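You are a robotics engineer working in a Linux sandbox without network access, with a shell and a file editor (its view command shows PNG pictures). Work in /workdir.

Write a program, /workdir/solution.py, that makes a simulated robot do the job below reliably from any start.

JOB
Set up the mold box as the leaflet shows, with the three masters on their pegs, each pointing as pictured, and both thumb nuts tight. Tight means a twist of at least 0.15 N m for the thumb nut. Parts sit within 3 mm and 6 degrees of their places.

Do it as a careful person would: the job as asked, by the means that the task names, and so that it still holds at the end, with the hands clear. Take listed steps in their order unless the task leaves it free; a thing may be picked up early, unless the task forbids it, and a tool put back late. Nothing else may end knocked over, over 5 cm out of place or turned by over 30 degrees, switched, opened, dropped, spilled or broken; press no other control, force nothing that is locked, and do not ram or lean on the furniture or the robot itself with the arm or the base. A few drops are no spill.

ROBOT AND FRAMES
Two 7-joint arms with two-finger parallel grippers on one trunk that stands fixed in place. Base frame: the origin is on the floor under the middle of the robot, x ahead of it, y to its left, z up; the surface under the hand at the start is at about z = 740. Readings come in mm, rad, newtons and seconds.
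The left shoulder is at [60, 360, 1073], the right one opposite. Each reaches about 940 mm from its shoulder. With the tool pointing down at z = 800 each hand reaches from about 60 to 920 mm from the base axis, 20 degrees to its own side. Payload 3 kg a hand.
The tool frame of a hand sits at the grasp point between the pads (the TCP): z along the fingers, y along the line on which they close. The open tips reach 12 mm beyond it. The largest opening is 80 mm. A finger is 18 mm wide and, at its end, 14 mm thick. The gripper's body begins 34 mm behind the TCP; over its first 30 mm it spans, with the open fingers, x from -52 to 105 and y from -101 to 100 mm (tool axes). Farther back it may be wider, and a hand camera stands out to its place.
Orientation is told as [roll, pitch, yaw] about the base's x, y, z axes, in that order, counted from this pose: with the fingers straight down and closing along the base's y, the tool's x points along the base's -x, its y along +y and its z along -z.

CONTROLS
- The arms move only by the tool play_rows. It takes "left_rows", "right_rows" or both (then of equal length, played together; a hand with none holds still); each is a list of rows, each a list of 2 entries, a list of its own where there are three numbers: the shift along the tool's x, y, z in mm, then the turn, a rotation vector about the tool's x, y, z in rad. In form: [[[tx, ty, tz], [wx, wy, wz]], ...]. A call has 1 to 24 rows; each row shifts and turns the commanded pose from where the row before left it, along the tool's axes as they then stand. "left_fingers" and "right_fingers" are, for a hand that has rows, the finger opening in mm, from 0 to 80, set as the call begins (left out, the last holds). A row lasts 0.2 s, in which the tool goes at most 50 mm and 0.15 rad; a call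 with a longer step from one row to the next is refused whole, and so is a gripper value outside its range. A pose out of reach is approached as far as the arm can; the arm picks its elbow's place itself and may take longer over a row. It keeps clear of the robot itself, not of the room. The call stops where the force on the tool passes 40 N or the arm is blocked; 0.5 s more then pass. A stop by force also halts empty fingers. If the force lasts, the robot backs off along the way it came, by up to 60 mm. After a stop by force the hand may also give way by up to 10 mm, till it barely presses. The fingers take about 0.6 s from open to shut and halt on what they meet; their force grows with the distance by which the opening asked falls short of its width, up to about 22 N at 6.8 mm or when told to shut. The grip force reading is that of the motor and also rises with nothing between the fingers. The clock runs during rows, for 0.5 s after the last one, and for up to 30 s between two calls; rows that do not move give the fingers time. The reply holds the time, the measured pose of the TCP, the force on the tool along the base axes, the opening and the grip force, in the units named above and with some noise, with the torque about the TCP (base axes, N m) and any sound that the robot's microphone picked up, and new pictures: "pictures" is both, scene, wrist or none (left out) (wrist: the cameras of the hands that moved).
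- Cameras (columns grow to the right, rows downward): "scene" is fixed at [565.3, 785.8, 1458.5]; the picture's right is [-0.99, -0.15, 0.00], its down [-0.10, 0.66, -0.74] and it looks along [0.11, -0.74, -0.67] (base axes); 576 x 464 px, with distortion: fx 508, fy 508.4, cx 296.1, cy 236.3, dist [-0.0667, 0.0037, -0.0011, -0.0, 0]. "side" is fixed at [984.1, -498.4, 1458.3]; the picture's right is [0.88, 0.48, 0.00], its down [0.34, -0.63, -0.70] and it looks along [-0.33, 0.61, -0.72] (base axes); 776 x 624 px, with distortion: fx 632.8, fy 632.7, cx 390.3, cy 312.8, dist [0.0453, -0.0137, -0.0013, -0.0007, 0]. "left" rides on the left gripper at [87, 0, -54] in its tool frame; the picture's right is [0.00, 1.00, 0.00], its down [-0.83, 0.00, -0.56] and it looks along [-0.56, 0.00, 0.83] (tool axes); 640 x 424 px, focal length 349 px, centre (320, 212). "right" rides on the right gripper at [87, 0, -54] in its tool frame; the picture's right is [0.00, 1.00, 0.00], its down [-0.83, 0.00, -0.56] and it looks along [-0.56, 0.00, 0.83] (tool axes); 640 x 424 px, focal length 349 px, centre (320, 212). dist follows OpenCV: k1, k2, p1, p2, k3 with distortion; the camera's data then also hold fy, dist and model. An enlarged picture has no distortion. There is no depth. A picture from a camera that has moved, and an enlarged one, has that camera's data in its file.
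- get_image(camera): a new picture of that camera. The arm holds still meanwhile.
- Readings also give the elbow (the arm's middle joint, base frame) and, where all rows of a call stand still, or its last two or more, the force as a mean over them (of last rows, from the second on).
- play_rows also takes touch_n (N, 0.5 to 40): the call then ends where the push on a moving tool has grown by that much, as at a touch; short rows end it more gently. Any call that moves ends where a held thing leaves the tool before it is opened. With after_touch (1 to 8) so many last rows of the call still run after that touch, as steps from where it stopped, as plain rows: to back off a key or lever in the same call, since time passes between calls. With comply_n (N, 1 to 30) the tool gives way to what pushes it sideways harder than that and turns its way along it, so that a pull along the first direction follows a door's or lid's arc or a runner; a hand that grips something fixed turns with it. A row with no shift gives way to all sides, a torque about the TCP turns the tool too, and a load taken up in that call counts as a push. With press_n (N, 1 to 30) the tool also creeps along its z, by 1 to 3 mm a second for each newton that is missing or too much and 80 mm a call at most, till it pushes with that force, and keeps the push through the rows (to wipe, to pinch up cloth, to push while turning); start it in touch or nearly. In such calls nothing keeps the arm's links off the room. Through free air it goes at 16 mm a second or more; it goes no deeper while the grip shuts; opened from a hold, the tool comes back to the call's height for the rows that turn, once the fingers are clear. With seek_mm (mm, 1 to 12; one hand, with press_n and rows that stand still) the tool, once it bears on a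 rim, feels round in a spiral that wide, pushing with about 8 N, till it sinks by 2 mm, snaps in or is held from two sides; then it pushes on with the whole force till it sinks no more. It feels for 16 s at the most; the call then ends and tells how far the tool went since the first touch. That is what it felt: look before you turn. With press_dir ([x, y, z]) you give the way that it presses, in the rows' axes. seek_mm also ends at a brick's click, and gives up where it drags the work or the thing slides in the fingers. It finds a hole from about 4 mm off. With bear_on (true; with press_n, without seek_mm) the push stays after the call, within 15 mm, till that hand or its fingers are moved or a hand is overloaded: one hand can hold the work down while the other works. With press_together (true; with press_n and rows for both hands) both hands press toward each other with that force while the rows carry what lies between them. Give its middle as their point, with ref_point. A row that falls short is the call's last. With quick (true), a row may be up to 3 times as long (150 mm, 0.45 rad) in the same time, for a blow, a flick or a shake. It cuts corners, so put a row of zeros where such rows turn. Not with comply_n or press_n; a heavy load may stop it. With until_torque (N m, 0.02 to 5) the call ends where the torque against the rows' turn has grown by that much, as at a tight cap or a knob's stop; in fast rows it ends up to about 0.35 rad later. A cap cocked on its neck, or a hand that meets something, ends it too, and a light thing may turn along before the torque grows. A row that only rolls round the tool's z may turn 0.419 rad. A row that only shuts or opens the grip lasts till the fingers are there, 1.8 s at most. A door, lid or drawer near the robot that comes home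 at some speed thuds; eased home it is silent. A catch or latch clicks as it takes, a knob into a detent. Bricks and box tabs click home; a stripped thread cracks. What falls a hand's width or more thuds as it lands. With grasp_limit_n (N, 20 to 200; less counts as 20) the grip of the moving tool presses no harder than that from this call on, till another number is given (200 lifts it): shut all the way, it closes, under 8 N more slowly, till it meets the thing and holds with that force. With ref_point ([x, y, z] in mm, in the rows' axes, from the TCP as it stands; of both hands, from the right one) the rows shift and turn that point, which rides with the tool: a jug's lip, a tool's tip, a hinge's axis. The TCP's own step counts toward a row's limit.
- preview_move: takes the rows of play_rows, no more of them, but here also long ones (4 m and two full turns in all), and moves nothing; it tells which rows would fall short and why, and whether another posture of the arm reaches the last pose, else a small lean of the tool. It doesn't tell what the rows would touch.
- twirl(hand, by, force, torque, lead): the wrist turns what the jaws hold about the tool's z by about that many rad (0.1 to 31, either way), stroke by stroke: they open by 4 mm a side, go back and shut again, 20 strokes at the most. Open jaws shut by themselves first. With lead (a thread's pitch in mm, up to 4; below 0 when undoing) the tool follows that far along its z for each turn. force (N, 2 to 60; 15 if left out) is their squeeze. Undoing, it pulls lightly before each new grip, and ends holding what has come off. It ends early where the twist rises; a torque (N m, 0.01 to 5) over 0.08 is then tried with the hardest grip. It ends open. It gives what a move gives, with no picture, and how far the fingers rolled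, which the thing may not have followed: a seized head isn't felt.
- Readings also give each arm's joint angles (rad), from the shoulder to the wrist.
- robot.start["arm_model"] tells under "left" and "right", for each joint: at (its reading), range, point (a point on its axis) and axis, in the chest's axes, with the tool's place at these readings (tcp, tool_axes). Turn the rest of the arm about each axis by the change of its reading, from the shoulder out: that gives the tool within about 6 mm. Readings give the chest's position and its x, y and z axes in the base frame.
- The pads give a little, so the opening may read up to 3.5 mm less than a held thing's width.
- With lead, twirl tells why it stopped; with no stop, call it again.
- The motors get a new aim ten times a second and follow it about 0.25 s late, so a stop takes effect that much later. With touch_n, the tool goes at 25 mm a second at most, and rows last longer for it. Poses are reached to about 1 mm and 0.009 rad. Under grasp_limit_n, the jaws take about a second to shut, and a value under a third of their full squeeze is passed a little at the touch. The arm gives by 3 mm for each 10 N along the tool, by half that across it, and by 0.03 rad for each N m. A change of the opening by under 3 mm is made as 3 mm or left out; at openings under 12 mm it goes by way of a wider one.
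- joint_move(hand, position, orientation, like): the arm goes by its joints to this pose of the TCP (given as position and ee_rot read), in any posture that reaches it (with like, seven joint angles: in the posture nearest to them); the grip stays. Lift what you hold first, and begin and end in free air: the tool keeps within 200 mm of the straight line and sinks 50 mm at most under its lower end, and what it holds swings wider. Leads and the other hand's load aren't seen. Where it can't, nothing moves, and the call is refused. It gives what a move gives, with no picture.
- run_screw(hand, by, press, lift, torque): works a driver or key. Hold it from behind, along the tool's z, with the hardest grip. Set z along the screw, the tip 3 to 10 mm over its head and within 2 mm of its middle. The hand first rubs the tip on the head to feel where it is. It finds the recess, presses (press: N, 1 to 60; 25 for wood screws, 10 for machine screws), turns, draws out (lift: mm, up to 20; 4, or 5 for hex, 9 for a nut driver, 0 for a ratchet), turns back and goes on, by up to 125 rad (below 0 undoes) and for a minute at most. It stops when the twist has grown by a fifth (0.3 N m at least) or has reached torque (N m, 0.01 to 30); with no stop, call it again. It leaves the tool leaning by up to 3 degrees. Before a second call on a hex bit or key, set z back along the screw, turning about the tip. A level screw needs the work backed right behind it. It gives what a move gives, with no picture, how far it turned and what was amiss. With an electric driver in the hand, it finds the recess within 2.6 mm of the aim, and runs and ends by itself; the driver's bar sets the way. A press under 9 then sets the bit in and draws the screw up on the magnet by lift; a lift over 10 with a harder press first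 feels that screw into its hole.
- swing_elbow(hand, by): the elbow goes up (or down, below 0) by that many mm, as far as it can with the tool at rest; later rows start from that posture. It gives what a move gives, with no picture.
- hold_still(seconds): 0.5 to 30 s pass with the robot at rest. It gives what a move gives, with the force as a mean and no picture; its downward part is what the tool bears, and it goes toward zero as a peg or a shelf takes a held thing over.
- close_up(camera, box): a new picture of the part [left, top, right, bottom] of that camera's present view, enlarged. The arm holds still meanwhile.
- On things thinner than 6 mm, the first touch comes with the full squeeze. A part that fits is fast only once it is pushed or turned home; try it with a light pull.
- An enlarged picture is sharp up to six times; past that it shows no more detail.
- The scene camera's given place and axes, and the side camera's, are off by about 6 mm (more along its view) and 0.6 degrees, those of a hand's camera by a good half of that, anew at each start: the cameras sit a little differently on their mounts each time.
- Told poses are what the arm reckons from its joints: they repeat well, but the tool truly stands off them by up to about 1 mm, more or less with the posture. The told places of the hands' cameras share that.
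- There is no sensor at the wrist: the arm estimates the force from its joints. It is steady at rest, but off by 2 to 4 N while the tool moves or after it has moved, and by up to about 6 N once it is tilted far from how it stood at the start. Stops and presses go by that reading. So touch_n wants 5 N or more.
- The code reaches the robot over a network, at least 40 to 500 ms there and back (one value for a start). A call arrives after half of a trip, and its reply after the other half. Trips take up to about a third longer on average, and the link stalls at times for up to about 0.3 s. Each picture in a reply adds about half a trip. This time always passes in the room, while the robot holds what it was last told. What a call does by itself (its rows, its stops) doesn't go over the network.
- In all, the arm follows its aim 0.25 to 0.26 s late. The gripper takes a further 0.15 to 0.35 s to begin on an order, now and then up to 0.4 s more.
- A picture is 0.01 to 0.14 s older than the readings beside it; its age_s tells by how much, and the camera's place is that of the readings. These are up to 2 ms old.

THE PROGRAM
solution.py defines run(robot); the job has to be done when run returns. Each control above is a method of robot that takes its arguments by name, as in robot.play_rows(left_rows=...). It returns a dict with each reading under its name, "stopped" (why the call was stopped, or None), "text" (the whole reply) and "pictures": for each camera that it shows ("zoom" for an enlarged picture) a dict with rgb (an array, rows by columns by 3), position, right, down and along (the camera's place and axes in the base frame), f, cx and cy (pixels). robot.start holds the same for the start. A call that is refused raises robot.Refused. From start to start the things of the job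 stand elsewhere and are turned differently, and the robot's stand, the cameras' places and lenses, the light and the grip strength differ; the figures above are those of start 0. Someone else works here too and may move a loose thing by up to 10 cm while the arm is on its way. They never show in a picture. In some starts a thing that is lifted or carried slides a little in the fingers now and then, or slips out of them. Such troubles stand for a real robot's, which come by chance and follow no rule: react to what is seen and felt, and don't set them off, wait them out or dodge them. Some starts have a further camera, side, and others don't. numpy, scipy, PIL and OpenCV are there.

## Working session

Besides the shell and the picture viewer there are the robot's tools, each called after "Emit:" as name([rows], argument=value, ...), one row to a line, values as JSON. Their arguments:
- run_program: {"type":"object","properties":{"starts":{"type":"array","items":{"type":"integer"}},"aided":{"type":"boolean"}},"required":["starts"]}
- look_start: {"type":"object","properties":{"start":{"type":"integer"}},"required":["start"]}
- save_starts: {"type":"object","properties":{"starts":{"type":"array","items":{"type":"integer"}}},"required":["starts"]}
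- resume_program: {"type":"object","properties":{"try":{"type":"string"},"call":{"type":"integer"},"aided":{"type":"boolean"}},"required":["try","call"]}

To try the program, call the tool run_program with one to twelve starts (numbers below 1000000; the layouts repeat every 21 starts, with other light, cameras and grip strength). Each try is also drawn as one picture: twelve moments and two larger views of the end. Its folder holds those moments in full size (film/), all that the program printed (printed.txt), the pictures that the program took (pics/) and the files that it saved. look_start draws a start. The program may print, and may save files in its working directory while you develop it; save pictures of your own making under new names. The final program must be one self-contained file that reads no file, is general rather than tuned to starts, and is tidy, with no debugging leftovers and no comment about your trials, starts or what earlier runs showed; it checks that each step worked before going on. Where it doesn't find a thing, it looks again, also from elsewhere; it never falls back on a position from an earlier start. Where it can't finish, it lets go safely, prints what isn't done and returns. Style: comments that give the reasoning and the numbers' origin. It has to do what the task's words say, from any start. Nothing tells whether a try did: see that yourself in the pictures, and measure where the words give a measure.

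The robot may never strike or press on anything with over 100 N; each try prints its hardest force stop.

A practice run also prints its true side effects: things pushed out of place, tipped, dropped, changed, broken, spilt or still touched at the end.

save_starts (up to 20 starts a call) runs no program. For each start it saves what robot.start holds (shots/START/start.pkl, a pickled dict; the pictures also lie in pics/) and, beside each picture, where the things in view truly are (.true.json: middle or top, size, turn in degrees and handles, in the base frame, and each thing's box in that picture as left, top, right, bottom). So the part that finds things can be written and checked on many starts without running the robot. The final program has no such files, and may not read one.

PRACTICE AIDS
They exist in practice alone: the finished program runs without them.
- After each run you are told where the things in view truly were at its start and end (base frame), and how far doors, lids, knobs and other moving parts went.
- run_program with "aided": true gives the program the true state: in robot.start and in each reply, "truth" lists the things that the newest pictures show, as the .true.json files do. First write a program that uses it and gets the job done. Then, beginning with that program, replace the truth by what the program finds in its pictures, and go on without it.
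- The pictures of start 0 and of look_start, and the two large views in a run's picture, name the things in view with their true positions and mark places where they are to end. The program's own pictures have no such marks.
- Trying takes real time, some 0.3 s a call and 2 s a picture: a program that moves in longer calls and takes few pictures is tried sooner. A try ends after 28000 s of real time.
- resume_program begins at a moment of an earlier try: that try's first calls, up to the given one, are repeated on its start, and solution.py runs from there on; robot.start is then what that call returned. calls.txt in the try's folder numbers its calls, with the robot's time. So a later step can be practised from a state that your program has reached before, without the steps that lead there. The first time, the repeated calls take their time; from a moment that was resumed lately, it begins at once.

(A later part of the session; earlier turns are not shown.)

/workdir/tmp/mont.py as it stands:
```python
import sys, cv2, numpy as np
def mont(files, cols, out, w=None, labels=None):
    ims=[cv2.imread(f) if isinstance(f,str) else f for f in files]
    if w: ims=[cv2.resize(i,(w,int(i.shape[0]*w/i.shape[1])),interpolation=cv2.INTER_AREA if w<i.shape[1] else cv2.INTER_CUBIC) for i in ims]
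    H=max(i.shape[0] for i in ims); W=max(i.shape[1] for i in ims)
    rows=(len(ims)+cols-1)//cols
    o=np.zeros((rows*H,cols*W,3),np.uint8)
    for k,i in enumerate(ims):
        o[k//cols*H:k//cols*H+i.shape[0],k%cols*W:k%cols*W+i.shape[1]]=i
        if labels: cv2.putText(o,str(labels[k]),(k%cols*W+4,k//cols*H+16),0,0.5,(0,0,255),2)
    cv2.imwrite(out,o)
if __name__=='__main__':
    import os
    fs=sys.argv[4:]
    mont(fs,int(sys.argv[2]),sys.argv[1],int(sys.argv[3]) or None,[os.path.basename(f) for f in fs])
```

```bash
cd /workdir/runs/004_start0; sed -n 1,52p printed.txt | cut -c1-150; ls pics/*.png | tr '\n' ' '; cd pics; python3 /workdir/tmp/mont.py /workdir/tmp/m1.png 4 480 $(ls *.png | grep -v 000_ | head -16)
```

```text
down120 1.4 [570.0, 213.5, 955.9] [0.0, 0.002, 0.0] [-0.1, -1.9, 1.6] 80.0 0.0 None
clock: 1.4
left_position: [570.0, 213.5, 955.9]
left_ee_rot: [0.0, 0.002, 0.0]
left_force: [-0.1, -1.9, 1.6]
left_wrist_torque: [0.09, -0.11, -0.06]
left_gripper_width: 80.0
left_grip_force: 0.0
left_joint angles: [0.195, 0.105, 0.086, 2.26, -0.012, 0.778, 0.288]
left_elbow: [170.9, 331.0, 1379.1]
right_position: [499.6, -166.9, 1071.5]
right_ee_rot: [0.0, -0.002, 0.0]
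right_force: [0.1, -0.3, -0.1]
right_wrist_torque: [0.05, 0.01, 0.0]
right_gripper_width: 80.0
right_grip_force: 0.0
right_joint angles: [0.307, -0.201, 0.103, 2.293, 0.023, 1.047, 0.396]
right_elbow: [74.2, -347.0, 1398.8]
left joints allow a turn about the tool's z of: [3.84, -1.745]
chest position: [-0.3, -0.2, 1072.9]
chest axes: [[1.0, 0.0, 0.0002], [0.0, 1.0, 0.0], [-0.0002, 0.0, 1.0]]
zero 2.5 [570.0, 213.5, 956.0] [0.0, 0.0, 0.0] [0.1, -1.7, 1.4] 80.0 0.1 None
zero 3.5 [570.1, 213.5, 956.0] [0.0, 0.0, 0.0] [0.2, -1.8, 1.5] 80.0 0.0 None
x+.3 4.7 [570.1, 213.5, 956.0] [0.0, 0.0, 0.0] [0.2, -1.7, 1.4] 80.0 0.1 None
x+.3 5.8 [570.1, 213.5, 956.0] [0.0, 0.0, 0.0] [0.2, -1.6, 1.5] 80.0 0.0 None
x+.3 6.8 [570.1, 213.5, 956.0] [0.0, 0.0, 0.0] [0.2, -1.7, 1.4] 80.0 0.0 None
x+.3 7.9 [570.1, 213.5, 956.0] [0.0, 0.0, 0.0] [0.2, -1.6, 1.4] 80.0 0.0 None
x+.3 9.0 [568.9, 213.5, 956.0] [0.0, 0.0, 0.0] [0.4, -1.3, 1.5] 80.0 0.1 None
x-.3 10.1 [569.0, 213.5, 955.9] [0.0, 0.0, 0.0] [0.4, -1.4, 1.5] 80.0 0.1 None
x-.3 11.2 [569.9, 213.4, 955.9] [0.0, 0.0, 0.0] [0.2, -1.6, 1.0] 80.0 0.0 None
x-.3 12.3 [569.8, 213.4, 955.9] [0.0, 0.0, 0.0] [0.2, -1.6, 1.1] 80.0 0.0 None
x-.3 13.4 [569.8, 213.4, 956.0] [0.0, 0.0, 0.0] [0.1, -1.6, 1.0] 80.0 0.0 None
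x-.3 14.5 [571.2, 213.5, 955.9] [0.0, 0.0, 0.0] [0.3, -1.2, 0.8] 80.0 0.0 None
y+.3 15.6 [571.1, 213.6, 955.8] [0.0, 0.0, 0.0] [0.1, -1.3, 0.8] 80.0 0.0 None
y+.3 16.7 [570.9, 214.5, 955.8] [0.0, 0.0, 0.0] [0.6, -1.9, 0.7] 80.0 0.0 None
y+.3 17.8 [570.9, 214.4, 955.9] [0.0, 0.0, 0.0] [0.7, -1.9, 0.8] 80.0 0.0 None
y+.3 18.9 [570.9, 214.4, 955.8] [0.0, 0.0, 0.0] [0.7, -1.9, 0.8] 80.0 0.0 None
y-.3 20.0 [570.9, 214.4, 955.9] [0.0, 0.0, 0.0] [0.7, -2.0, 0.7] 80.0 0.1 None
y-.3 21.1 [570.9, 214.4, 955.9] [0.0, 0.0, 0.0] [0.7, -1.9, 0.7] 80.0 0.0 None
y-.3 22.2 [570.9, 214.4, 955.8] [0.0, 0.0, 0.0] [0.6, -1.9, 0.8] 80.0 0.1 None
y-.3 23.3 [571.0, 213.5, 956.0] [0.0, 0.0, 0.0] [0.4, -1.3, 1.1] 80.0 0.1 None
rz 24.4 [571.0, 213.6, 955.9] [0.0, 0.0, 0.0] [0.5, -1.4, 1.2] 80.0 0.0 None
rz 25.5 [571.0, 213.5, 955.9] [0.0, 0.0, -0.011] [0.4, -1.6, 0.8] 80.0 0.1 None
rz 26.6 [571.0, 213.6, 955.9] [0.0, 0.0, -0.009] [0.5, -1.7, 0.8] 80.0 0.2 None
rz 27.7 [571.0, 213.6, 955.9] [0.0, 0.0, -0.009] [0.5, -1.6, 0.7] 80.0 0.0 None
hold 29.6 [571.0, 213.6, 955.9] [0.0, 0.0, -0.009] [0.5, -1.7, 0.8] 80.0 0.1 None
left go [646. 175. 850.] -> [645.4 174.4 850.2] [0.002, -0.002, 0.07] None
left go [646. 175. 755.] -> [646.  175.3 756.1] [0.0, -0.002, 0.068] None
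grip 36.9 [645.4, 175.4, 754.8] [0.002, -0.002, 0.068] [0.2, -0.8, 2.1] 26.3 21.9 None
left go [646. 175. 850.] -> [645.6 175.9 849.2] [-0.002, 0.003, 0.068] None
left go [ 560.   60. 1000.] -> [ 561.1   59.2 1000.3] [-0.004, 0.002, -1.567] None
left go [ 560.   20. 1000.] -> [559.7  20.3 999.5] [2.932, -1.569, 1.775] None
pics/000_left.png pics/000_right.png pics/000_scene.png pics/000_side.png pics/033_left.png pics/036_left.png pics/037_left.png pics/038_left.png pics/045_right.png pics/046_zoom.png pics/047_side.png pics/058_left.png pics/060_left.png pics/061_left.png pics/063_left.png pics/069_right.png pics/071_zoom.png pics/072_side.png pics/083_left.png pics/091_left.png pics/091_scene.png 
```

View /workdir/tmp/m1.png

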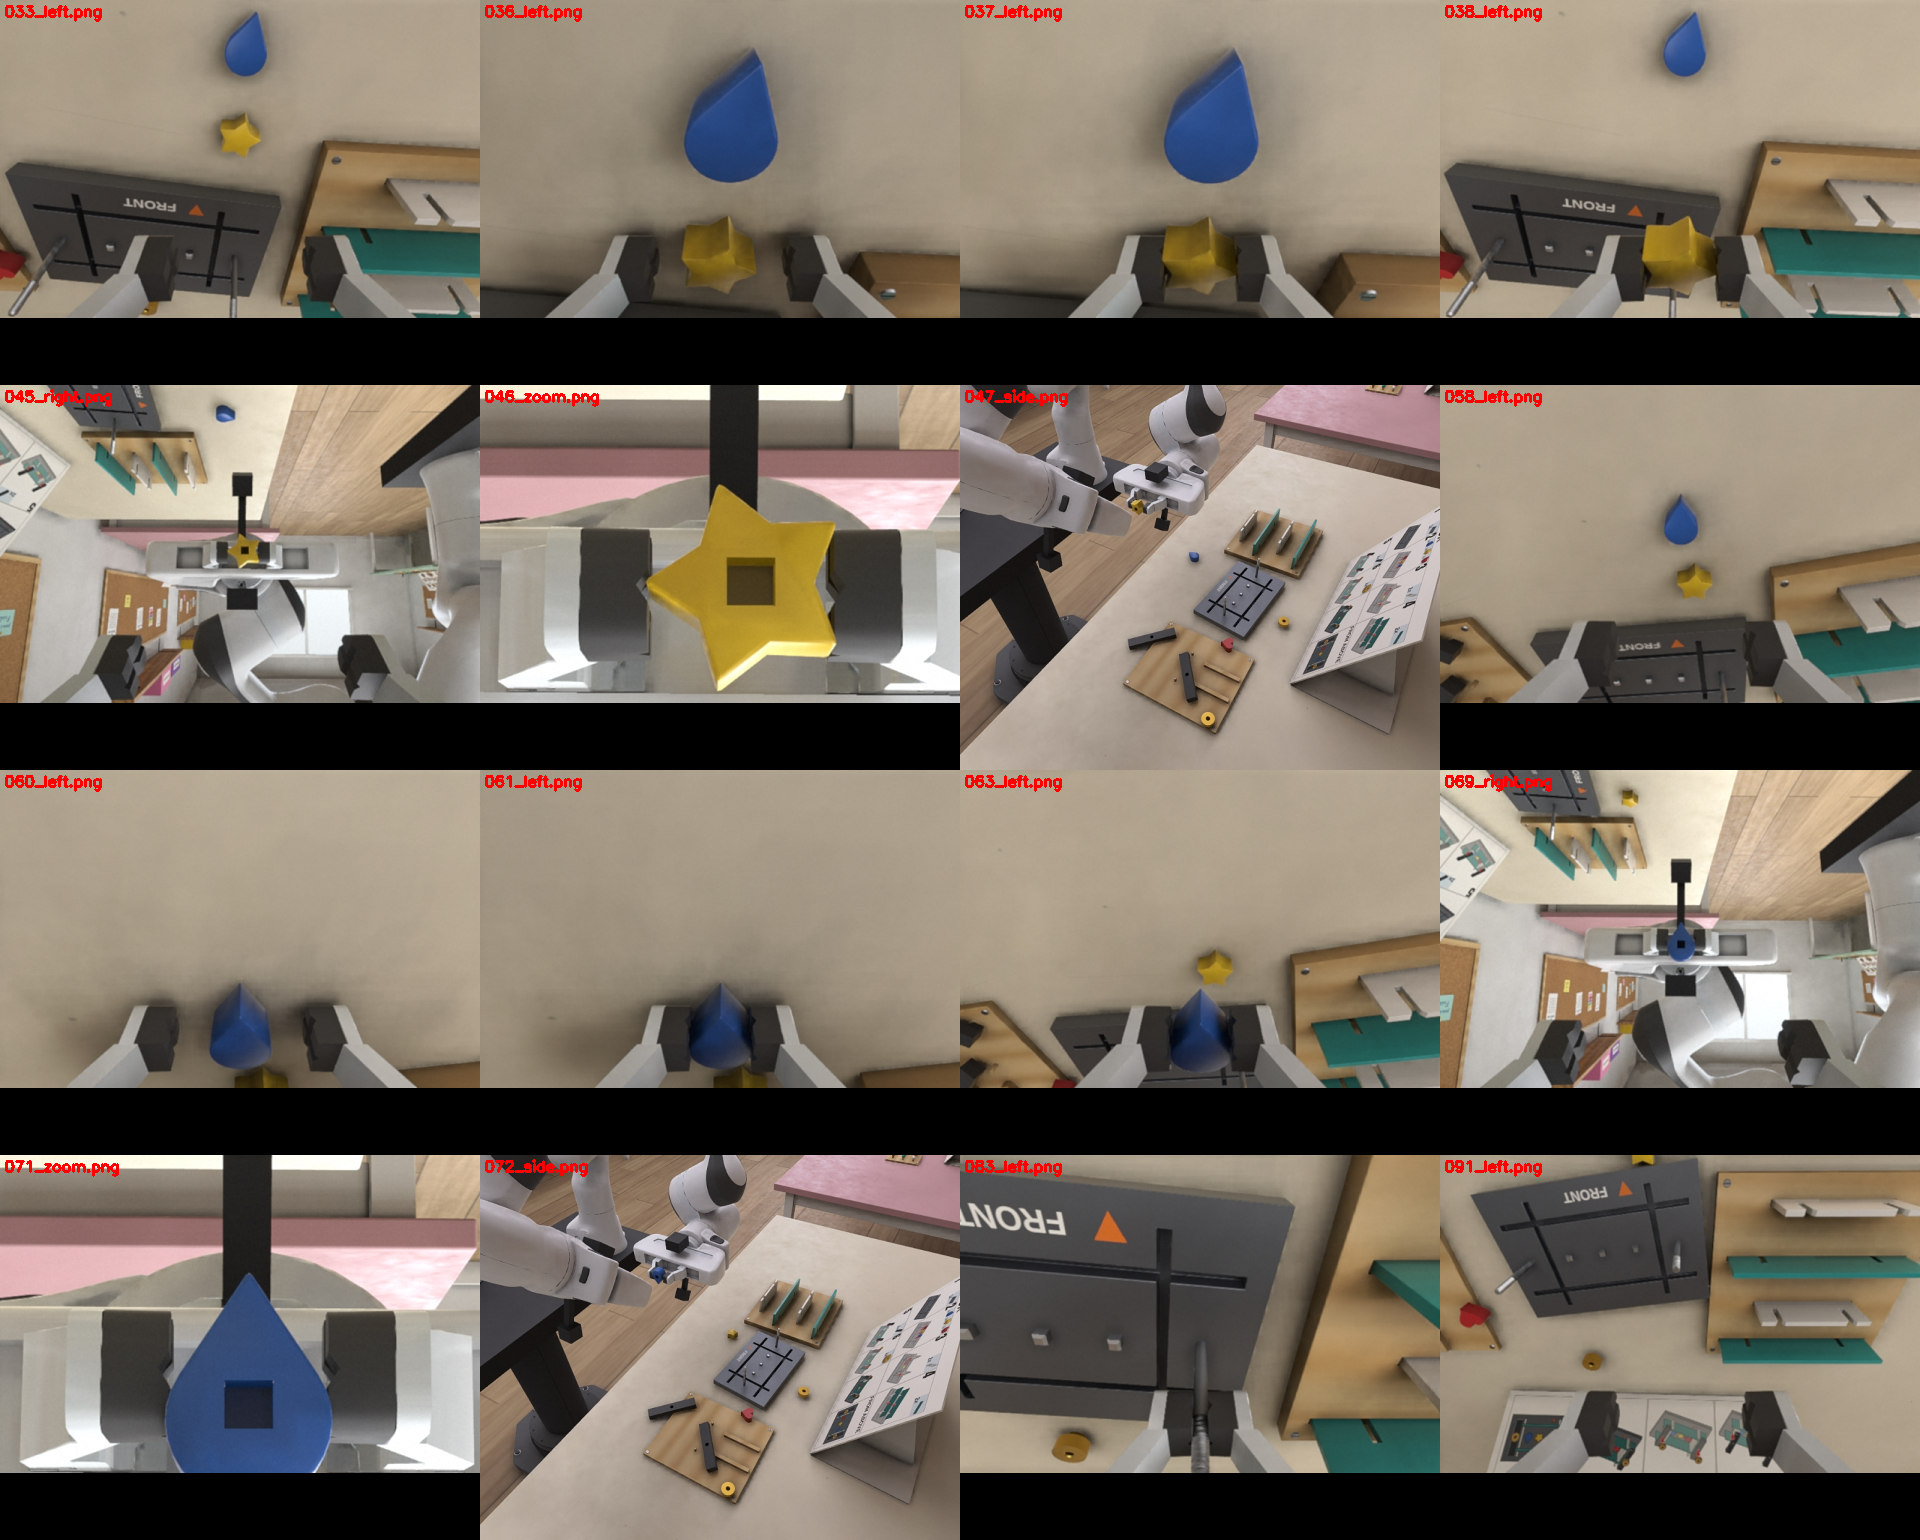

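```bash
mkdir -p /workdir/src; cd /workdir; cat > src/10_geom.py <<'E'
import math

import cv2
import numpy as np
from scipy.spatial.transform import Rotation

# ---------------------------------------------------------------------------
# Rigid motions. Poses are 4x4 matrices; lengths are mm, angles rad.
# ---------------------------------------------------------------------------

DEG = math.pi / 180
TABLE_Z = 740.0
DOWN = np.diag([-1.0, 1.0, -1.0])  # the tool's axes at roll = pitch = yaw = 0


def turn(vector):
    return cv2.Rodrigues(np.asarray(vector, float))[0]


def turn_of(matrix):
    return Rotation.from_matrix(matrix).as_rotvec()


def about_z(angle):
    c, s = math.cos(angle), math.sin(angle)
    return np.array([[c, -s, 0], [s, c, 0], [0, 0, 1.0]])


def pose(position=(0, 0, 0), axes=None):
    out = np.eye(4)
    out[:3, 3] = position
    if axes is not None:
        out[:3, :3] = axes
    return out


def inverse(p):
    return pose(-p[:3, :3].T @ p[:3, 3], p[:3, :3].T)


def apply(p, points):
    return np.asarray(points, float) @ p[:3, :3].T + p[:3, 3]


def shifted(p, by):
    """The pose moved along the base's axes."""
    return pose(p[:3, 3] + by, p[:3, :3])


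def raised(p, by):
    return shifted(p, (0, 0, by))


def unit(v):
    v = np.asarray(v, float)
    return v / np.maximum(np.linalg.norm(v, axis=-1, keepdims=True), 1e-12)


def wrap(angle, period=2 * math.pi):
    return (angle + period / 2) % period - period / 2


def heading(p):
    return math.atan2(p[1, 0], p[0, 0])


def tilt(p):
    """Angle between the pose's z and straight up."""
    return math.acos(np.clip(p[2, 2], -1, 1))


def swing(a, b):
    """The smallest rotation that takes the direction a to b."""
    axis = np.cross(a, b)
    if np.linalg.norm(axis) < 1e-9 and np.dot(a, b) < 0:
        return turn(math.pi * unit(np.cross(a, (0.6, 0.8, 0.01))))
    return turn(unit(axis) * math.atan2(np.linalg.norm(axis), np.dot(a, b)))


def apart(a, b):
    """Distance and angle between two poses."""
    return (np.linalg.norm(a[:3, 3] - b[:3, 3]),
            np.linalg.norm(turn_of(a[:3, :3].T @ b[:3, :3])))


def tool_axes(yaw, lean=0.0):
    """Fingers down; a positive lean about the closing line lifts the camera."""
    return about_z(yaw) @ DOWN @ turn((0, lean, 0))


E
cat > src/20_arm.py <<'E'
# ---------------------------------------------------------------------------
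# The arms
# ---------------------------------------------------------------------------

# Link lengths, from the joint points in robot.start["arm_model"].
UPPER_ARM, FOREARM, WRIST_OFFSET, WRIST_TO_TCP = 326.6, 392.8, 88.0, 207.0
FOREARM_KINK = math.atan2(82.5, 384.0)  # joint 5's axis against the elbow-wrist line
FULL_STRETCH = UPPER_ARM + FOREARM
STILL = [[0.0, 0.0, 0.0], [0.0, 0.0, 0.0]]
# Where a hand camera is meant to sit on its tool (the brief's figures).
CAMERA_NOMINAL = pose((87, 0, -54), np.array(
    [[0, 1, 0], [-0.8269, 0, -0.5623], [-0.5623, 0, 0.8269]]).T)


class Trouble(Exception):
    """A step didn't work; the caller looks again and retries, or gives up."""


class View:
    """A picture with its pinhole camera, and the hand's state if it rides on one."""

    def __init__(self, picture, arm):
        self.rgb = np.asarray(picture["rgb"], np.float32)
        self.f, self.centre = picture["f"], np.array([picture["cx"], picture["cy"]])
        self.tool = told_camera(picture) @ inverse(arm.told_mount)
        self.camera = self.tool @ arm.mount
        self.opening, self.hand = arm.opening, arm.name
        self.size = np.array(self.rgb.shape[1::-1])
        self.cache = {}

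    def project(self, points):
        """Pixels (whole numbers are pixel centres) and depths of base-frame points."""
        local = apply(inverse(self.camera), points)
        depth = local[..., 2]
        pixels = self.f * local[..., :2] / np.maximum(depth, 1.0)[..., None]
        return pixels + self.centre - 0.5, depth

    def rays(self, pixels):
        xy = (np.asarray(pixels, float) + 0.5 - self.centre) / self.f
        return unit(np.concatenate([xy, np.ones_like(xy[..., :1])], -1) @ self.camera[:3, :3].T)

    def on_level(self, pixels, z):
        rays, eye = self.rays(pixels), self.camera[:3, 3]
        return eye + rays * ((z - eye[2]) / np.minimum(rays[..., 2:], -1e-3))

    def shows(self, pixels, margin=0):
        return np.all((pixels >= margin) & (pixels <= self.size - 1 - margin), -1)


def told_camera(picture):
    axes = np.array([picture["right"], picture["down"], picture["along"]], float).T
    u, _, vt = np.linalg.svd(axes)
    return pose(picture["position"], u @ vt)


class Arm:
    """Moves one hand to absolute poses and takes its camera's pictures."""

    def __init__(self, robot, name):
        self.robot, self.name = robot, name
        start = robot.start
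        model = start["arm_model"][name]
        self.shoulder = np.array(start["chest position"]) + model["point"][0]
        # The left arm counts its last joint with the tool's yaw, the right against it.
        sign = math.copysign(1, model["axis"][6][2])
        self.twist_range = sorted(sign * q for q in model["range"][6])
        self.side = 1 if name == "left" else -1
        self.read(start)
        self.aim = self.at.copy()
        self.told_mount = inverse(self.at) @ told_camera(start["pictures"][name])
        self.mount = self.told_mount.copy()

    def read(self, reply):
        axes = Rotation.from_euler("xyz", reply[self.name + "_ee_rot"]).as_matrix() @ DOWN
        self.at = pose(reply[self.name + "_position"], axes)
        self.opening = reply[self.name + "_gripper_width"]
        self.force = np.array(reply[self.name + "_force"], float)
        self.torque = np.array(reply[self.name + "_wrist_torque"], float)
        self.reply = reply

    def posture(self, tools):
        """For tool poses: mm of stretch to spare, and the last joint's twist.

        The elbow is taken to stand in the upright plane through shoulder and
        wrist, which is how the arm carries it over this table.
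        """
        tools = np.asarray(tools)
        x, z = tools[..., :3, 0], tools[..., :3, 2]
        behind = tools[..., :3, 3] - WRIST_TO_TCP * z - self.shoulder
        fore = unit(behind * (1, 1, 0))
        for _ in range(6):
            out = unit(fore - z * np.sum(fore * z, -1, keepdims=True))
            wrist = behind - WRIST_OFFSET * out
            span = np.linalg.norm(wrist, axis=-1)
            bend = np.arccos(np.clip((span ** 2 + FOREARM ** 2 - UPPER_ARM ** 2)
                                     / (2 * span * FOREARM), -1, 1))
            slope = (np.arcsin(wrist[..., 2] / span) - bend - FOREARM_KINK)[..., None]
            fore = unit(wrist * (1, 1, 0)) * np.cos(slope) + np.sin(slope) * (0, 0, 1)
        twist = np.arctan2(np.sum(np.cross(out, x) * z, -1), -np.sum(out * x, -1))
        middle = np.mean(self.twist_range)
        return FULL_STRETCH - span, middle + wrap(twist - middle)

    def slack(self, tools):
        """Stretch to spare (mm) and twist to spare (rad); both positive where it reaches."""
        spare, twist = self.posture(tools)
        return spare, np.minimum(twist - self.twist_range[0], self.twist_range[1] - twist)

    def path(self, start, goal, step):
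        """Poses on the straight way, turning the way round that the last joint allows."""
        leans = [turn_of(swing((0, 0, -1), p[:3, 2])) for p in (start, goal)]
        yaws = [heading(turn(-lean) @ p[:3, :3] @ DOWN) for lean, p in zip(leans, (start, goal))]
        bearings = [math.atan2(*(p[:2, 3] - self.shoulder[:2])[::-1]) for p in (start, goal)]
        twists = self.posture([start, goal])[1]
        rough = twists[1] - twists[0] + bearings[1] - bearings[0]
        spin = rough + wrap(yaws[1] - yaws[0] - rough)
        shift = goal[:3, 3] - start[:3, 3]
        # A row may turn 0.15 rad at most.
        count = max(1, math.ceil(np.linalg.norm(shift) / step),
                    math.ceil(math.hypot(spin, np.linalg.norm(leans[1] - leans[0])) / 0.125))
        return [pose(start[:3, 3] + k * shift,
                     turn(leans[0] + k * (leans[1] - leans[0])) @ tool_axes(yaws[0] + k * spin))
                for k in np.arange(1, count + 1) / count]

    def play(self, poses, fingers=None, **options):
        """Runs through the poses; returns why the arm stopped early, or None."""
        if fingers is not None:
            options[self.name + "_fingers"] = float(np.clip(fingers, 0, 80))
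        for first in range(0, len(poses), 24):
            rows, last = [], self.aim
            for p in poses[first:first + 24]:
                change = inverse(last) @ p
                rows.append([change[:3, 3].tolist(), turn_of(change[:3, :3]).tolist()])
                last = p
            self.read(self.robot.play_rows(**{self.name + "_rows": rows}, **options))
            self.aim = last
            distance, angle = apart(self.at, self.aim)
            # Rows count from the commanded pose. It is kept while the arm follows it
            # within its 1 mm and 0.009 rad; else the robot has put it where the tool is.
            if self.reply["stopped"] or distance > 3.5 or angle > 0.035 or "press_n" in options:
                self.aim = self.at.copy()
            if self.reply["stopped"]:
                return self.reply["stopped"]
        return None

    def move(self, *goals, step=45.0, fingers=None, **options):
        poses, last = [], self.aim
        for goal in goals:
            poses += self.path(last, goal, step)
            last = goal
        return self.play(poses, fingers, **options)

    def set_fingers(self, opening):
        # The gripper may take 0.75 s to begin and 0.6 s to travel; the call adds 0.5 s.
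        self.play([self.aim] * 4, opening)

    def picture(self):
        return View(self.robot.get_image(camera=self.name)["pictures"][self.name], self)

    def close_up(self, box):
        reply = self.robot.close_up(camera=self.name, box=[int(v) for v in box])
        return View(reply["pictures"]["zoom"], self)


E
cat > tmp/dbg.py <<'E'
import pickle, time
SAVED=[]
def keep(tag,view,**kw):
    d=dict(tag=tag,png=cv2.imencode('.png',view.rgb.astype(np.uint8))[1],f=view.f,centre=view.centre,tool=view.tool,camera=view.camera,opening=view.opening,hand=view.hand,**kw)
    SAVED.append(d)
    with open('views.pkl','ab') as fh: pickle.dump(d,fh)
    return view
def looking(target,dist,axes):
    cam=axes@CAMERA_NOMINAL[:3,:3]
    return pose(np.array(target,float)-cam[:,2]*dist-axes@CAMERA_NOMINAL[:3,3],axes)
E
cat > tmp/e1.py <<'E'
def run(robot):
    T=robot.start['truth']; things={}
    for t in T: things.setdefault(t['name'],[]).append(t)
    L=Arm(robot,'left'); R=Arm(robot,'right')
    print(tool_axes(0,0.3)@[87,0,-54])
    def go(a,*g,**k):
        s=a.move(*g,**k); q=a.reply[a.name+'_joint angles']
        print(a.name,s,np.round(apart(a.at,g[-1]),3),'pred',np.round(a.posture(a.at),2),'q',q)
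    R.move(pose((380,-380,1070),tool_axes(0)))
    # fingers against the bare table
    go(L,pose((600,560,900),tool_axes(0)))
    for w in (80,40,10):
        L.set_fingers(w); keep(f'fing{w}',L.picture())
        if w==10: keep('fingz',L.close_up([240,300,400,406]))
        if w==80: keep('fingz',L.close_up([40,300,227,424]))
    L.set_fingers(80)
    b=things['mold base'][0]; c=np.array([*b['centre'][:2],752.]); a=np.radians(b['yaw'])
    go(L,pose((600,200,1000),tool_axes(0)))
    for yaw,lean,d in ((0,0,230),(-80,0,230),(-170,0,230),(70,0,230),(0,0.5,230),(0,0.3,170)):
        go(L,looking(c,d,tool_axes(yaw*DEG,lean))); keep('base',L.picture(),truth=b)
        keep('basez',L.close_up([160,106,480,318]),truth=b)
    for name,loc in (('peg',(33,0,3)),('stud',(78,0,55)),('cross',(55,-37,0)),('front',(-25,-52,0))):
        p=c+about_z(a)@loc
        for lean in (0.55,-0.2):
            go(L,looking(p,170,tool_axes(0,lean))); keep(name,L.close_up([266,177,373,247]),truth=b)
    for n in ('short wall','long wall'):
        t=things[n][0]
        go(L,looking(t['centre'],230,tool_axes(0,-0.15))); keep(n,L.picture(),truth=t); keep(n,L.close_up([160,106,480,318]),truth=t)
    for n in ('heart master','star master','drop master','thumb nut','clamp bar'):
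        for t in things[n]:
            if t['tilt'] or np.hypot(t['centre'][0]-60,t['centre'][1]-360)>800: continue
            for yaw,lean in ((0,0.55),(0,0),(-100,0)):
                go(L,looking(t['centre'],190,tool_axes(yaw*DEG,lean)))
                keep(n,L.close_up([266,177,373,247] if 'bar' not in n else [160,106,480,318]),truth=t)
            break
    # the left hand, seen by the right camera
    for yaw in (0,-90,-45):
        go(L,pose((560,120,1000),tool_axes(yaw*DEG)),fingers=30)
        go(R,pose((500,-250,1050),tool_axes(90*DEG)))
        go(R,looking((560,120,1040),330,tool_axes(90*DEG,-0.9)))
        keep('hand',R.picture(),other=L.at); keep('hand',R.close_up([160,106,480,318]),other=L.at)
E
cat src/10_geom.py src/20_arm.py tmp/dbg.py tmp/e1.py > solution.py
python3 -c "
exec(open('src/10_geom.py').read())
print(tool_axes(0,0.3)@[87,0,-54], tool_axes(0,0)@[87,0,-54], tool_axes(0,0.3)@[0,0,1])"
python3 - <<'E'
import json,glob,collections
S=collections.Counter()
for f in glob.glob('/workdir/shots/*/pics/000_side.true.json'):
    for t in json.load(open(f))['things']:
        if t['tilt']==0: S[(t['name'],tuple(t['size']))]+=1
print(S)
E
```

```text
[-67.15618339   0.          77.29842839] [-87.   0.  54.] [-0.29552021  0.         -0.95533649]
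Counter({('short wall', (110.0, 5.0, 48.0)): 80, ('long wall', (180.0, 5.0, 48.0)): 80, ('thumb nut', (25.0, 25.0, 14.0)): 76, ('clamp bar', (104.0, 20.0, 14.0)): 45, ('mold base', (204.0, 136.0, 79.0)): 40, ('star master', (28.0, 27.0, 16.0)): 40, ('heart master', (28.0, 25.0, 16.0)): 36, ('drop master', (23.0, 32.0, 16.0)): 34, ('leaflet', (420.0, 193.0, 265.0)): 1})
```

Emit:
run_program(starts=[19,16], aided=true)

```text
start 19: the program ran to its end; ended at 125 s after 98 calls; force stops 0; side effects: none; picture: runs/005_start19/film.png
truly, at the start (base frame, mm): mold base middle [618.0, 199.0, 779.0], turned -171.0 degrees; heart master middle [525.0, -102.0, 748.0], turned 124.0 degrees; star master middle [532.0, 314.0, 748.0], turned -10.0 degrees; drop master middle [526.0, 7.0, 748.0], turned 139.0 degrees; short wall middle [624.0, 440.0, 769.0], turned -90.0 degrees; long wall middle [678.0, 440.0, 769.0], turned -90.0 degrees; clamp bar middle [701.0, -161.0, 751.0], turned 51.0 degrees; short wall middle [732.0, 440.0, 769.0], turned -90.0 degrees; long wall middle [786.0, 440.0, 769.0], turned -90.0 degrees; clamp bar middle [793.0, 201.0, 747.0], turned -78.0 degrees; thumb nut middle [772.0, 110.0, 747.0], turned 79.0 degrees; thumb nut middle [719.0, 34.0, 755.0], turned 42.0 degrees
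truly, at the end (base frame, mm): mold base middle [618.0, 199.0, 779.0], turned -171.0 degrees; heart master middle [525.0, -102.0, 748.0], turned 124.0 degrees; star master middle [532.0, 314.0, 748.0], turned -10.0 degrees; drop master middle [526.0, 7.0, 748.0], turned 139.0 degrees; short wall middle [624.0, 440.0, 769.0], turned -90.0 degrees; long wall middle [678.0, 440.0, 769.0], turned -90.0 degrees; clamp bar middle [701.0, -161.0, 751.0], turned 51.0 degrees; short wall middle [732.0, 440.0, 769.0], turned -90.0 degrees; long wall middle [786.0, 440.0, 769.0], turned -90.0 degrees; clamp bar middle [793.0, 201.0, 747.0], turned -78.0 degrees; thumb nut middle [772.0, 110.0, 747.0], turned 79.0 degrees; thumb nut middle [719.0, 34.0, 755.0], turned 42.0 degrees
.066, 0.393, -0.22]
left None [1.432 0.003] pred [ 2.7575e+02 -1.9000e-01] q [-0.168, 0.25, 0.023, 2.29, 0.037, 0.457, -0.18]
left None [0.442 0.004] pred [32.06  0.56] q [0.469, 1.025, 0.305, 1.075, 0.077, 1.503, 0.668]
left None [0.773 0.006] pred [164.77   0.8 ] q [0.623, 0.581, 0.192, 1.854, -0.154, 0.721, 0.904]
left None [0.366 0.003] pred [162.78  -0.99] q [0.3, 0.648, 0.496, 1.831, -0.422, 0.77, -0.724]
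left None [1.348 0.007] pred [1.759e+02 5.000e-02] q [-0.072, 0.529, 0.159, 1.904, -0.031, 1.265, 0.112]
left None [1.379 0.005] pred [3.5332e+02 1.0000e-01] q [-0.072, 0.155, 0.164, 2.557, -0.058, 0.433, 0.15]
left None [0.462 0.007] pred [330.26  -1.69] q [-0.325, 0.216, 0.358, 2.477, -0.164, 0.469, -1.569]
left None [0.931 0.005] pred [89.2   0.41] q [0.335, 0.787, 0.25, 1.485, 0.108, 1.365, 0.513]
left None [1.1   0.005] pred [237.41   0.67] q [0.497, 0.408, 0.166, 2.149, -0.113, 0.592, 0.749]
left None [0.556 0.005] pred [230.04  -1.12] q [0.154, 0.468, 0.459, 2.112, -0.347, 0.637, -0.89]
left None [79.318  0.489] pred [ 1.   -0.13] q [0.279, 1.271, 0.194, 0.572, -0.044, 1.681, -0.089]
left None [0.236 0.005] pred [71.03  0.34] q [0.291, 0.846, 0.073, 1.367, -0.065, 0.93, 0.379]
left None [0.779 0.003] pred [54.51 -1.44] q [0.065, 0.946, 0.363, 1.244, -0.344, 1.012, -1.276]
left None [55.982  1.116] pred [-0.02 -0.82] q [0.195, 1.347, 0.234, 0.431, -0.168, 1.581, -0.782]
left None [0.672 0.003] pred [75.73  0.22] q [0.269, 0.829, -0.065, 1.398, 0.059, 0.915, 0.192]
left None [0.89  0.005] pred [57.28 -1.56] q [0.016, 0.915, 0.246, 1.269, -0.236, 0.984, -1.45]
left None [1.308 0.005] pred [234.15   0.46] q [0.333, 0.101, 0.117, 2.138, -0.021, 0.902, 0.466]
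right None [0.616 0.006] pred [308.99   1.32] q [0.534, -0.265, -0.278, 2.405, -0.089, 0.998, -1.251]
right None [1.479 0.002] pred [253.21   1.93] q [0.719, -0.066, -0.463, 2.211, 1.044, 1.023, -1.915]
left None [1.005 0.004] pred [234.13  -1.13] q [0.253, 0.103, 0.197, 2.136, -0.026, 0.902, -1.107]
right None [0.762 0.002] pred [310.55   1.33] q [0.565, -0.272, -0.311, 2.412, -0.099, 0.991, -1.248]
right None [0.709 0.006] pred [253.15   1.94] q [0.759, -0.068, -0.503, 2.213, 1.045, 1.021, -1.922]
left None [1.049 0.004] pred [234.03  -0.33] q [0.288, 0.103, 0.162, 2.138, -0.024, 0.902, -0.318]
right None [0.943 0.003] pred [309.61   1.32] q [0.55, -0.269, -0.295, 2.409, -0.093, 0.993, -1.251]
right None [1.062 0.007] pred [254.09   1.93] q [0.738, -0.07, -0.48, 2.215, 1.049, 1.016, -1.918]

start 16: the program ran to its end; ended at 116 s after 86 calls; force stops 0; side effects: none; picture: runs/005_start16/film.png
truly, at the start (base frame, mm): mold base middle [590.0, 180.0, 779.0], turned -13.0 degrees; heart master middle [767.0, 57.0, 756.0], turned -116.0 degrees; star master middle [871.0, -51.0, 748.0], turned 48.0 degrees; drop master middle [818.0, 0.0, 753.0], turned 179.0 degrees; short wall middle [624.0, 440.0, 769.0], turned -90.0 degrees; long wall middle [678.0, 440.0, 769.0], turned -90.0 degrees; clamp bar middle [563.0, -4.0, 747.0], turned 95.0 degrees; short wall middle [732.0, 440.0, 769.0], turned -90.0 degrees; long wall middle [786.0, 440.0, 769.0], turned -90.0 degrees; clamp bar middle [677.0, -143.0, 751.0], turned 47.0 degrees; thumb nut middle [705.0, -24.0, 755.0], turned 73.0 degrees; thumb nut middle [766.0, 108.0, 747.0], turned -156.0 degrees
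truly, at the end (base frame, mm): mold base middle [590.0, 180.0, 779.0], turned -13.0 degrees; heart master middle [767.0, 57.0, 756.0], turned -116.0 degrees; star master middle [871.0, -51.0, 748.0], turned 48.0 degrees; drop master middle [818.0, 0.0, 753.0], turned 179.0 degrees; short wall middle [624.0, 440.0, 769.0], turned -90.0 degrees; long wall middle [678.0, 440.0, 769.0], turned -90.0 degrees; clamp bar middle [563.0, -4.0, 747.0], turned 95.0 degrees; short wall middle [732.0, 440.0, 769.0], turned -90.0 degrees; long wall middle [786.0, 440.0, 769.0], turned -90.0 degrees; clamp bar middle [677.0, -143.0, 751.0], turned 47.0 degrees; thumb nut middle [705.0, -24.0, 755.0], turned 73.0 degrees; thumb nut middle [766.0, 108.0, 747.0], turned -156.0 degrees
.031, 0.07, 0.904, 0.082, 1.74, 0.26]
left None [1.094 0.005] pred [230.88   0.47] q [0.365, 0.379, -0.035, 2.126, -0.131, 0.452, 0.447]
left None [0.542 0.004] pred [38.72  0.27] q [0.269, 0.988, 0.061, 1.127, 0.113, 1.555, 0.288]
left None [1.537 0.003] pred [245.01   0.6 ] q [0.492, 0.463, -0.098, 2.182, -0.12, 0.318, 0.518]
left None [1.233 0.004] pred [116.45   0.25] q [0.276, 0.716, 0.079, 1.627, 0.133, 1.328, 0.281]
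left None [0.896 0.004] pred [316.75   0.77] q [0.567, 0.316, -0.124, 2.44, -0.218, 0.211, 0.658]
left None [1.461 0.004] pred [ 3.2848e+02 -2.2000e-01] q [-0.038, 0.133, -0.115, 2.473, 0.11, 0.389, -0.251]
left None [1.098 0.004] pred [ 2.7563e+02 -2.0000e-01] q [-0.037, 0.253, -0.105, 2.29, 0.117, 0.452, -0.239]
left None [105.234   0.173] pred [0.15 0.26] q [0.255, 1.309, 0.031, 0.442, 0.066, 1.756, 0.267]
left None [0.901 0.006] pred [56.55  0.42] q [0.407, 0.885, 0.01, 1.269, -0.007, 0.99, 0.422]
left None [1.825 0.006] pred [41.88 -1.36] q [0.187, 0.972, 0.298, 1.15, -0.283, 1.059, -1.239]
left None [67.767  1.149] pred [ 0.24 -0.71] q [0.335, 1.285, 0.225, 0.527, -0.127, 1.524, -0.661]
left None [1.083 0.009] pred [74.08  0.56] q [0.595, 0.824, -0.054, 1.386, 0.04, 0.932, 0.536]
left None [0.437 0.007] pred [64.09 -1.23] q [0.33, 0.88, 0.257, 1.314, -0.248, 0.977, -1.112]
left None [0.498 0.007] pred [53.35  0.43] q [0.461, 0.904, 0.082, 1.248, 0.195, 1.477, 0.461]
left None [1.14  0.008] pred [202.18   0.65] q [0.66, 0.487, -0.016, 2.012, 0.002, 0.646, 0.644]
left None [0.482 0.006] pred [195.02  -1.14] q [0.33, 0.52, 0.274, 1.979, -0.23, 0.67, -0.997]
left None [1.044 0.007] pred [232.26   0.46] q [0.391, 0.103, 0.061, 2.131, -0.016, 0.911, 0.463]
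right None [0.671 0.004] pred [309.11   1.33] q [0.452, -0.258, -0.199, 2.407, -0.065, 0.993, -1.278]
right None [1.185 0.008] pred [253.58   1.94] q [0.623, -0.063, -0.368, 2.211, 1.058, 1.025, -1.925]
left None [0.787 0.008] pred [234.43  -1.12] q [0.309, 0.101, 0.143, 2.138, -0.026, 0.901, -1.103]
right None [1.005 0.007] pred [311.02   1.32] q [0.44, -0.265, -0.19, 2.414, -0.056, 0.984, -1.278]
right None [1.112 0.004] pred [252.95   1.93] q [0.611, -0.061, -0.358, 2.21, 1.054, 1.028, -1.92]
left None [0.64  0.009] pred [233.65  -0.33] q [0.34, 0.101, 0.112, 2.136, -0.024, 0.906, -0.318]
right None [0.412 0.005] pred [310.38   1.32] q [0.48, -0.264, -0.229, 2.41, -0.07, 0.986, -1.269]
right None [0.702 0.002] pred [252.92   1.93] q [0.653, -0.061, -0.4, 2.21, 1.049, 1.028, -1.916]
```

```bash
cd /workdir; cat > tmp/off.py <<'E'
import pickle, glob, sys
sys.path.insert(0,'/workdir/tmp')
from mont import mont
for _f in sorted(glob.glob('/workdir/src/[1-8]*.py')): exec(compile(open(_f).read(),_f,'exec'))
def load(run):
    out=[]
    with open(glob.glob(f'/workdir/runs/{run}/views.pkl')[0],'rb') as fh:
        while True:
            try: d=pickle.load(fh)
            except EOFError: break
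            v=View.__new__(View); v.__dict__.update(d); v.rgb=cv2.imdecode(d['png'],1).astype(np.float32); v.size=np.array(v.rgb.shape[1::-1]); v.cache={}
            out.append(v)
    return out
def bgr(v): return np.ascontiguousarray(v.rgb[...,::-1].astype(np.uint8))
np.set_printoptions(precision=3,suppress=True,linewidth=170)
E
python3 - <<'E'
exec(open('/workdir/tmp/off.py').read())
V=load('005_start19')
print([(i,v.tag) for i,v in enumerate(V)])
s=[v for v in V if v.tag.startswith('fing')]+[v for v in V if v.tag=='hand'][1::2]+[v for v in V if v.tag=='hand'][:1]
mont([bgr(v) for v in s],3,'/workdir/tmp/m1.png')
s=[v for v in V if v.tag in('peg','stud','cross','front')]+[v for v in V if 'wall' in v.tag][1::2]+[v for v in V if 'nut' in v.tag][1:2]+[v for v in V if 'bar' in v.tag][1:2]
mont([bgr(v) for v in s],4,'/workdir/tmp/m2.png',480)
E
```

```text
[(0, 'fing80'), (1, 'fingz'), (2, 'fing40'), (3, 'fing10'), (4, 'fingz'), (5, 'base'), (6, 'basez'), (7, 'base'), (8, 'basez'), (9, 'base'), (10, 'basez'), (11, 'base'), (12, 'basez'), (13, 'base'), (14, 'basez'), (15, 'base'), (16, 'basez'), (17, 'peg'), (18, 'peg'), (19, 'stud'), (20, 'stud'), (21, 'cross'), (22, 'cross'), (23, 'front'), (24, 'front'), (25, 'short wall'), (26, 'short wall'), (27, 'long wall'), (28, 'long wall'), (29, 'heart master'), (30, 'heart master'), (31, 'heart master'), (32, 'star master'), (33, 'star master'), (34, 'star master'), (35, 'drop master'), (36, 'drop master'), (37, 'drop master'), (38, 'thumb nut'), (39, 'thumb nut'), (40, 'thumb nut'), (41, 'clamp bar'), (42, 'clamp bar'), (43, 'clamp bar'), (44, 'hand'), (45, 'hand'), (46, 'hand'), (47, 'hand'), (48, 'hand'), (49, 'hand')]
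```

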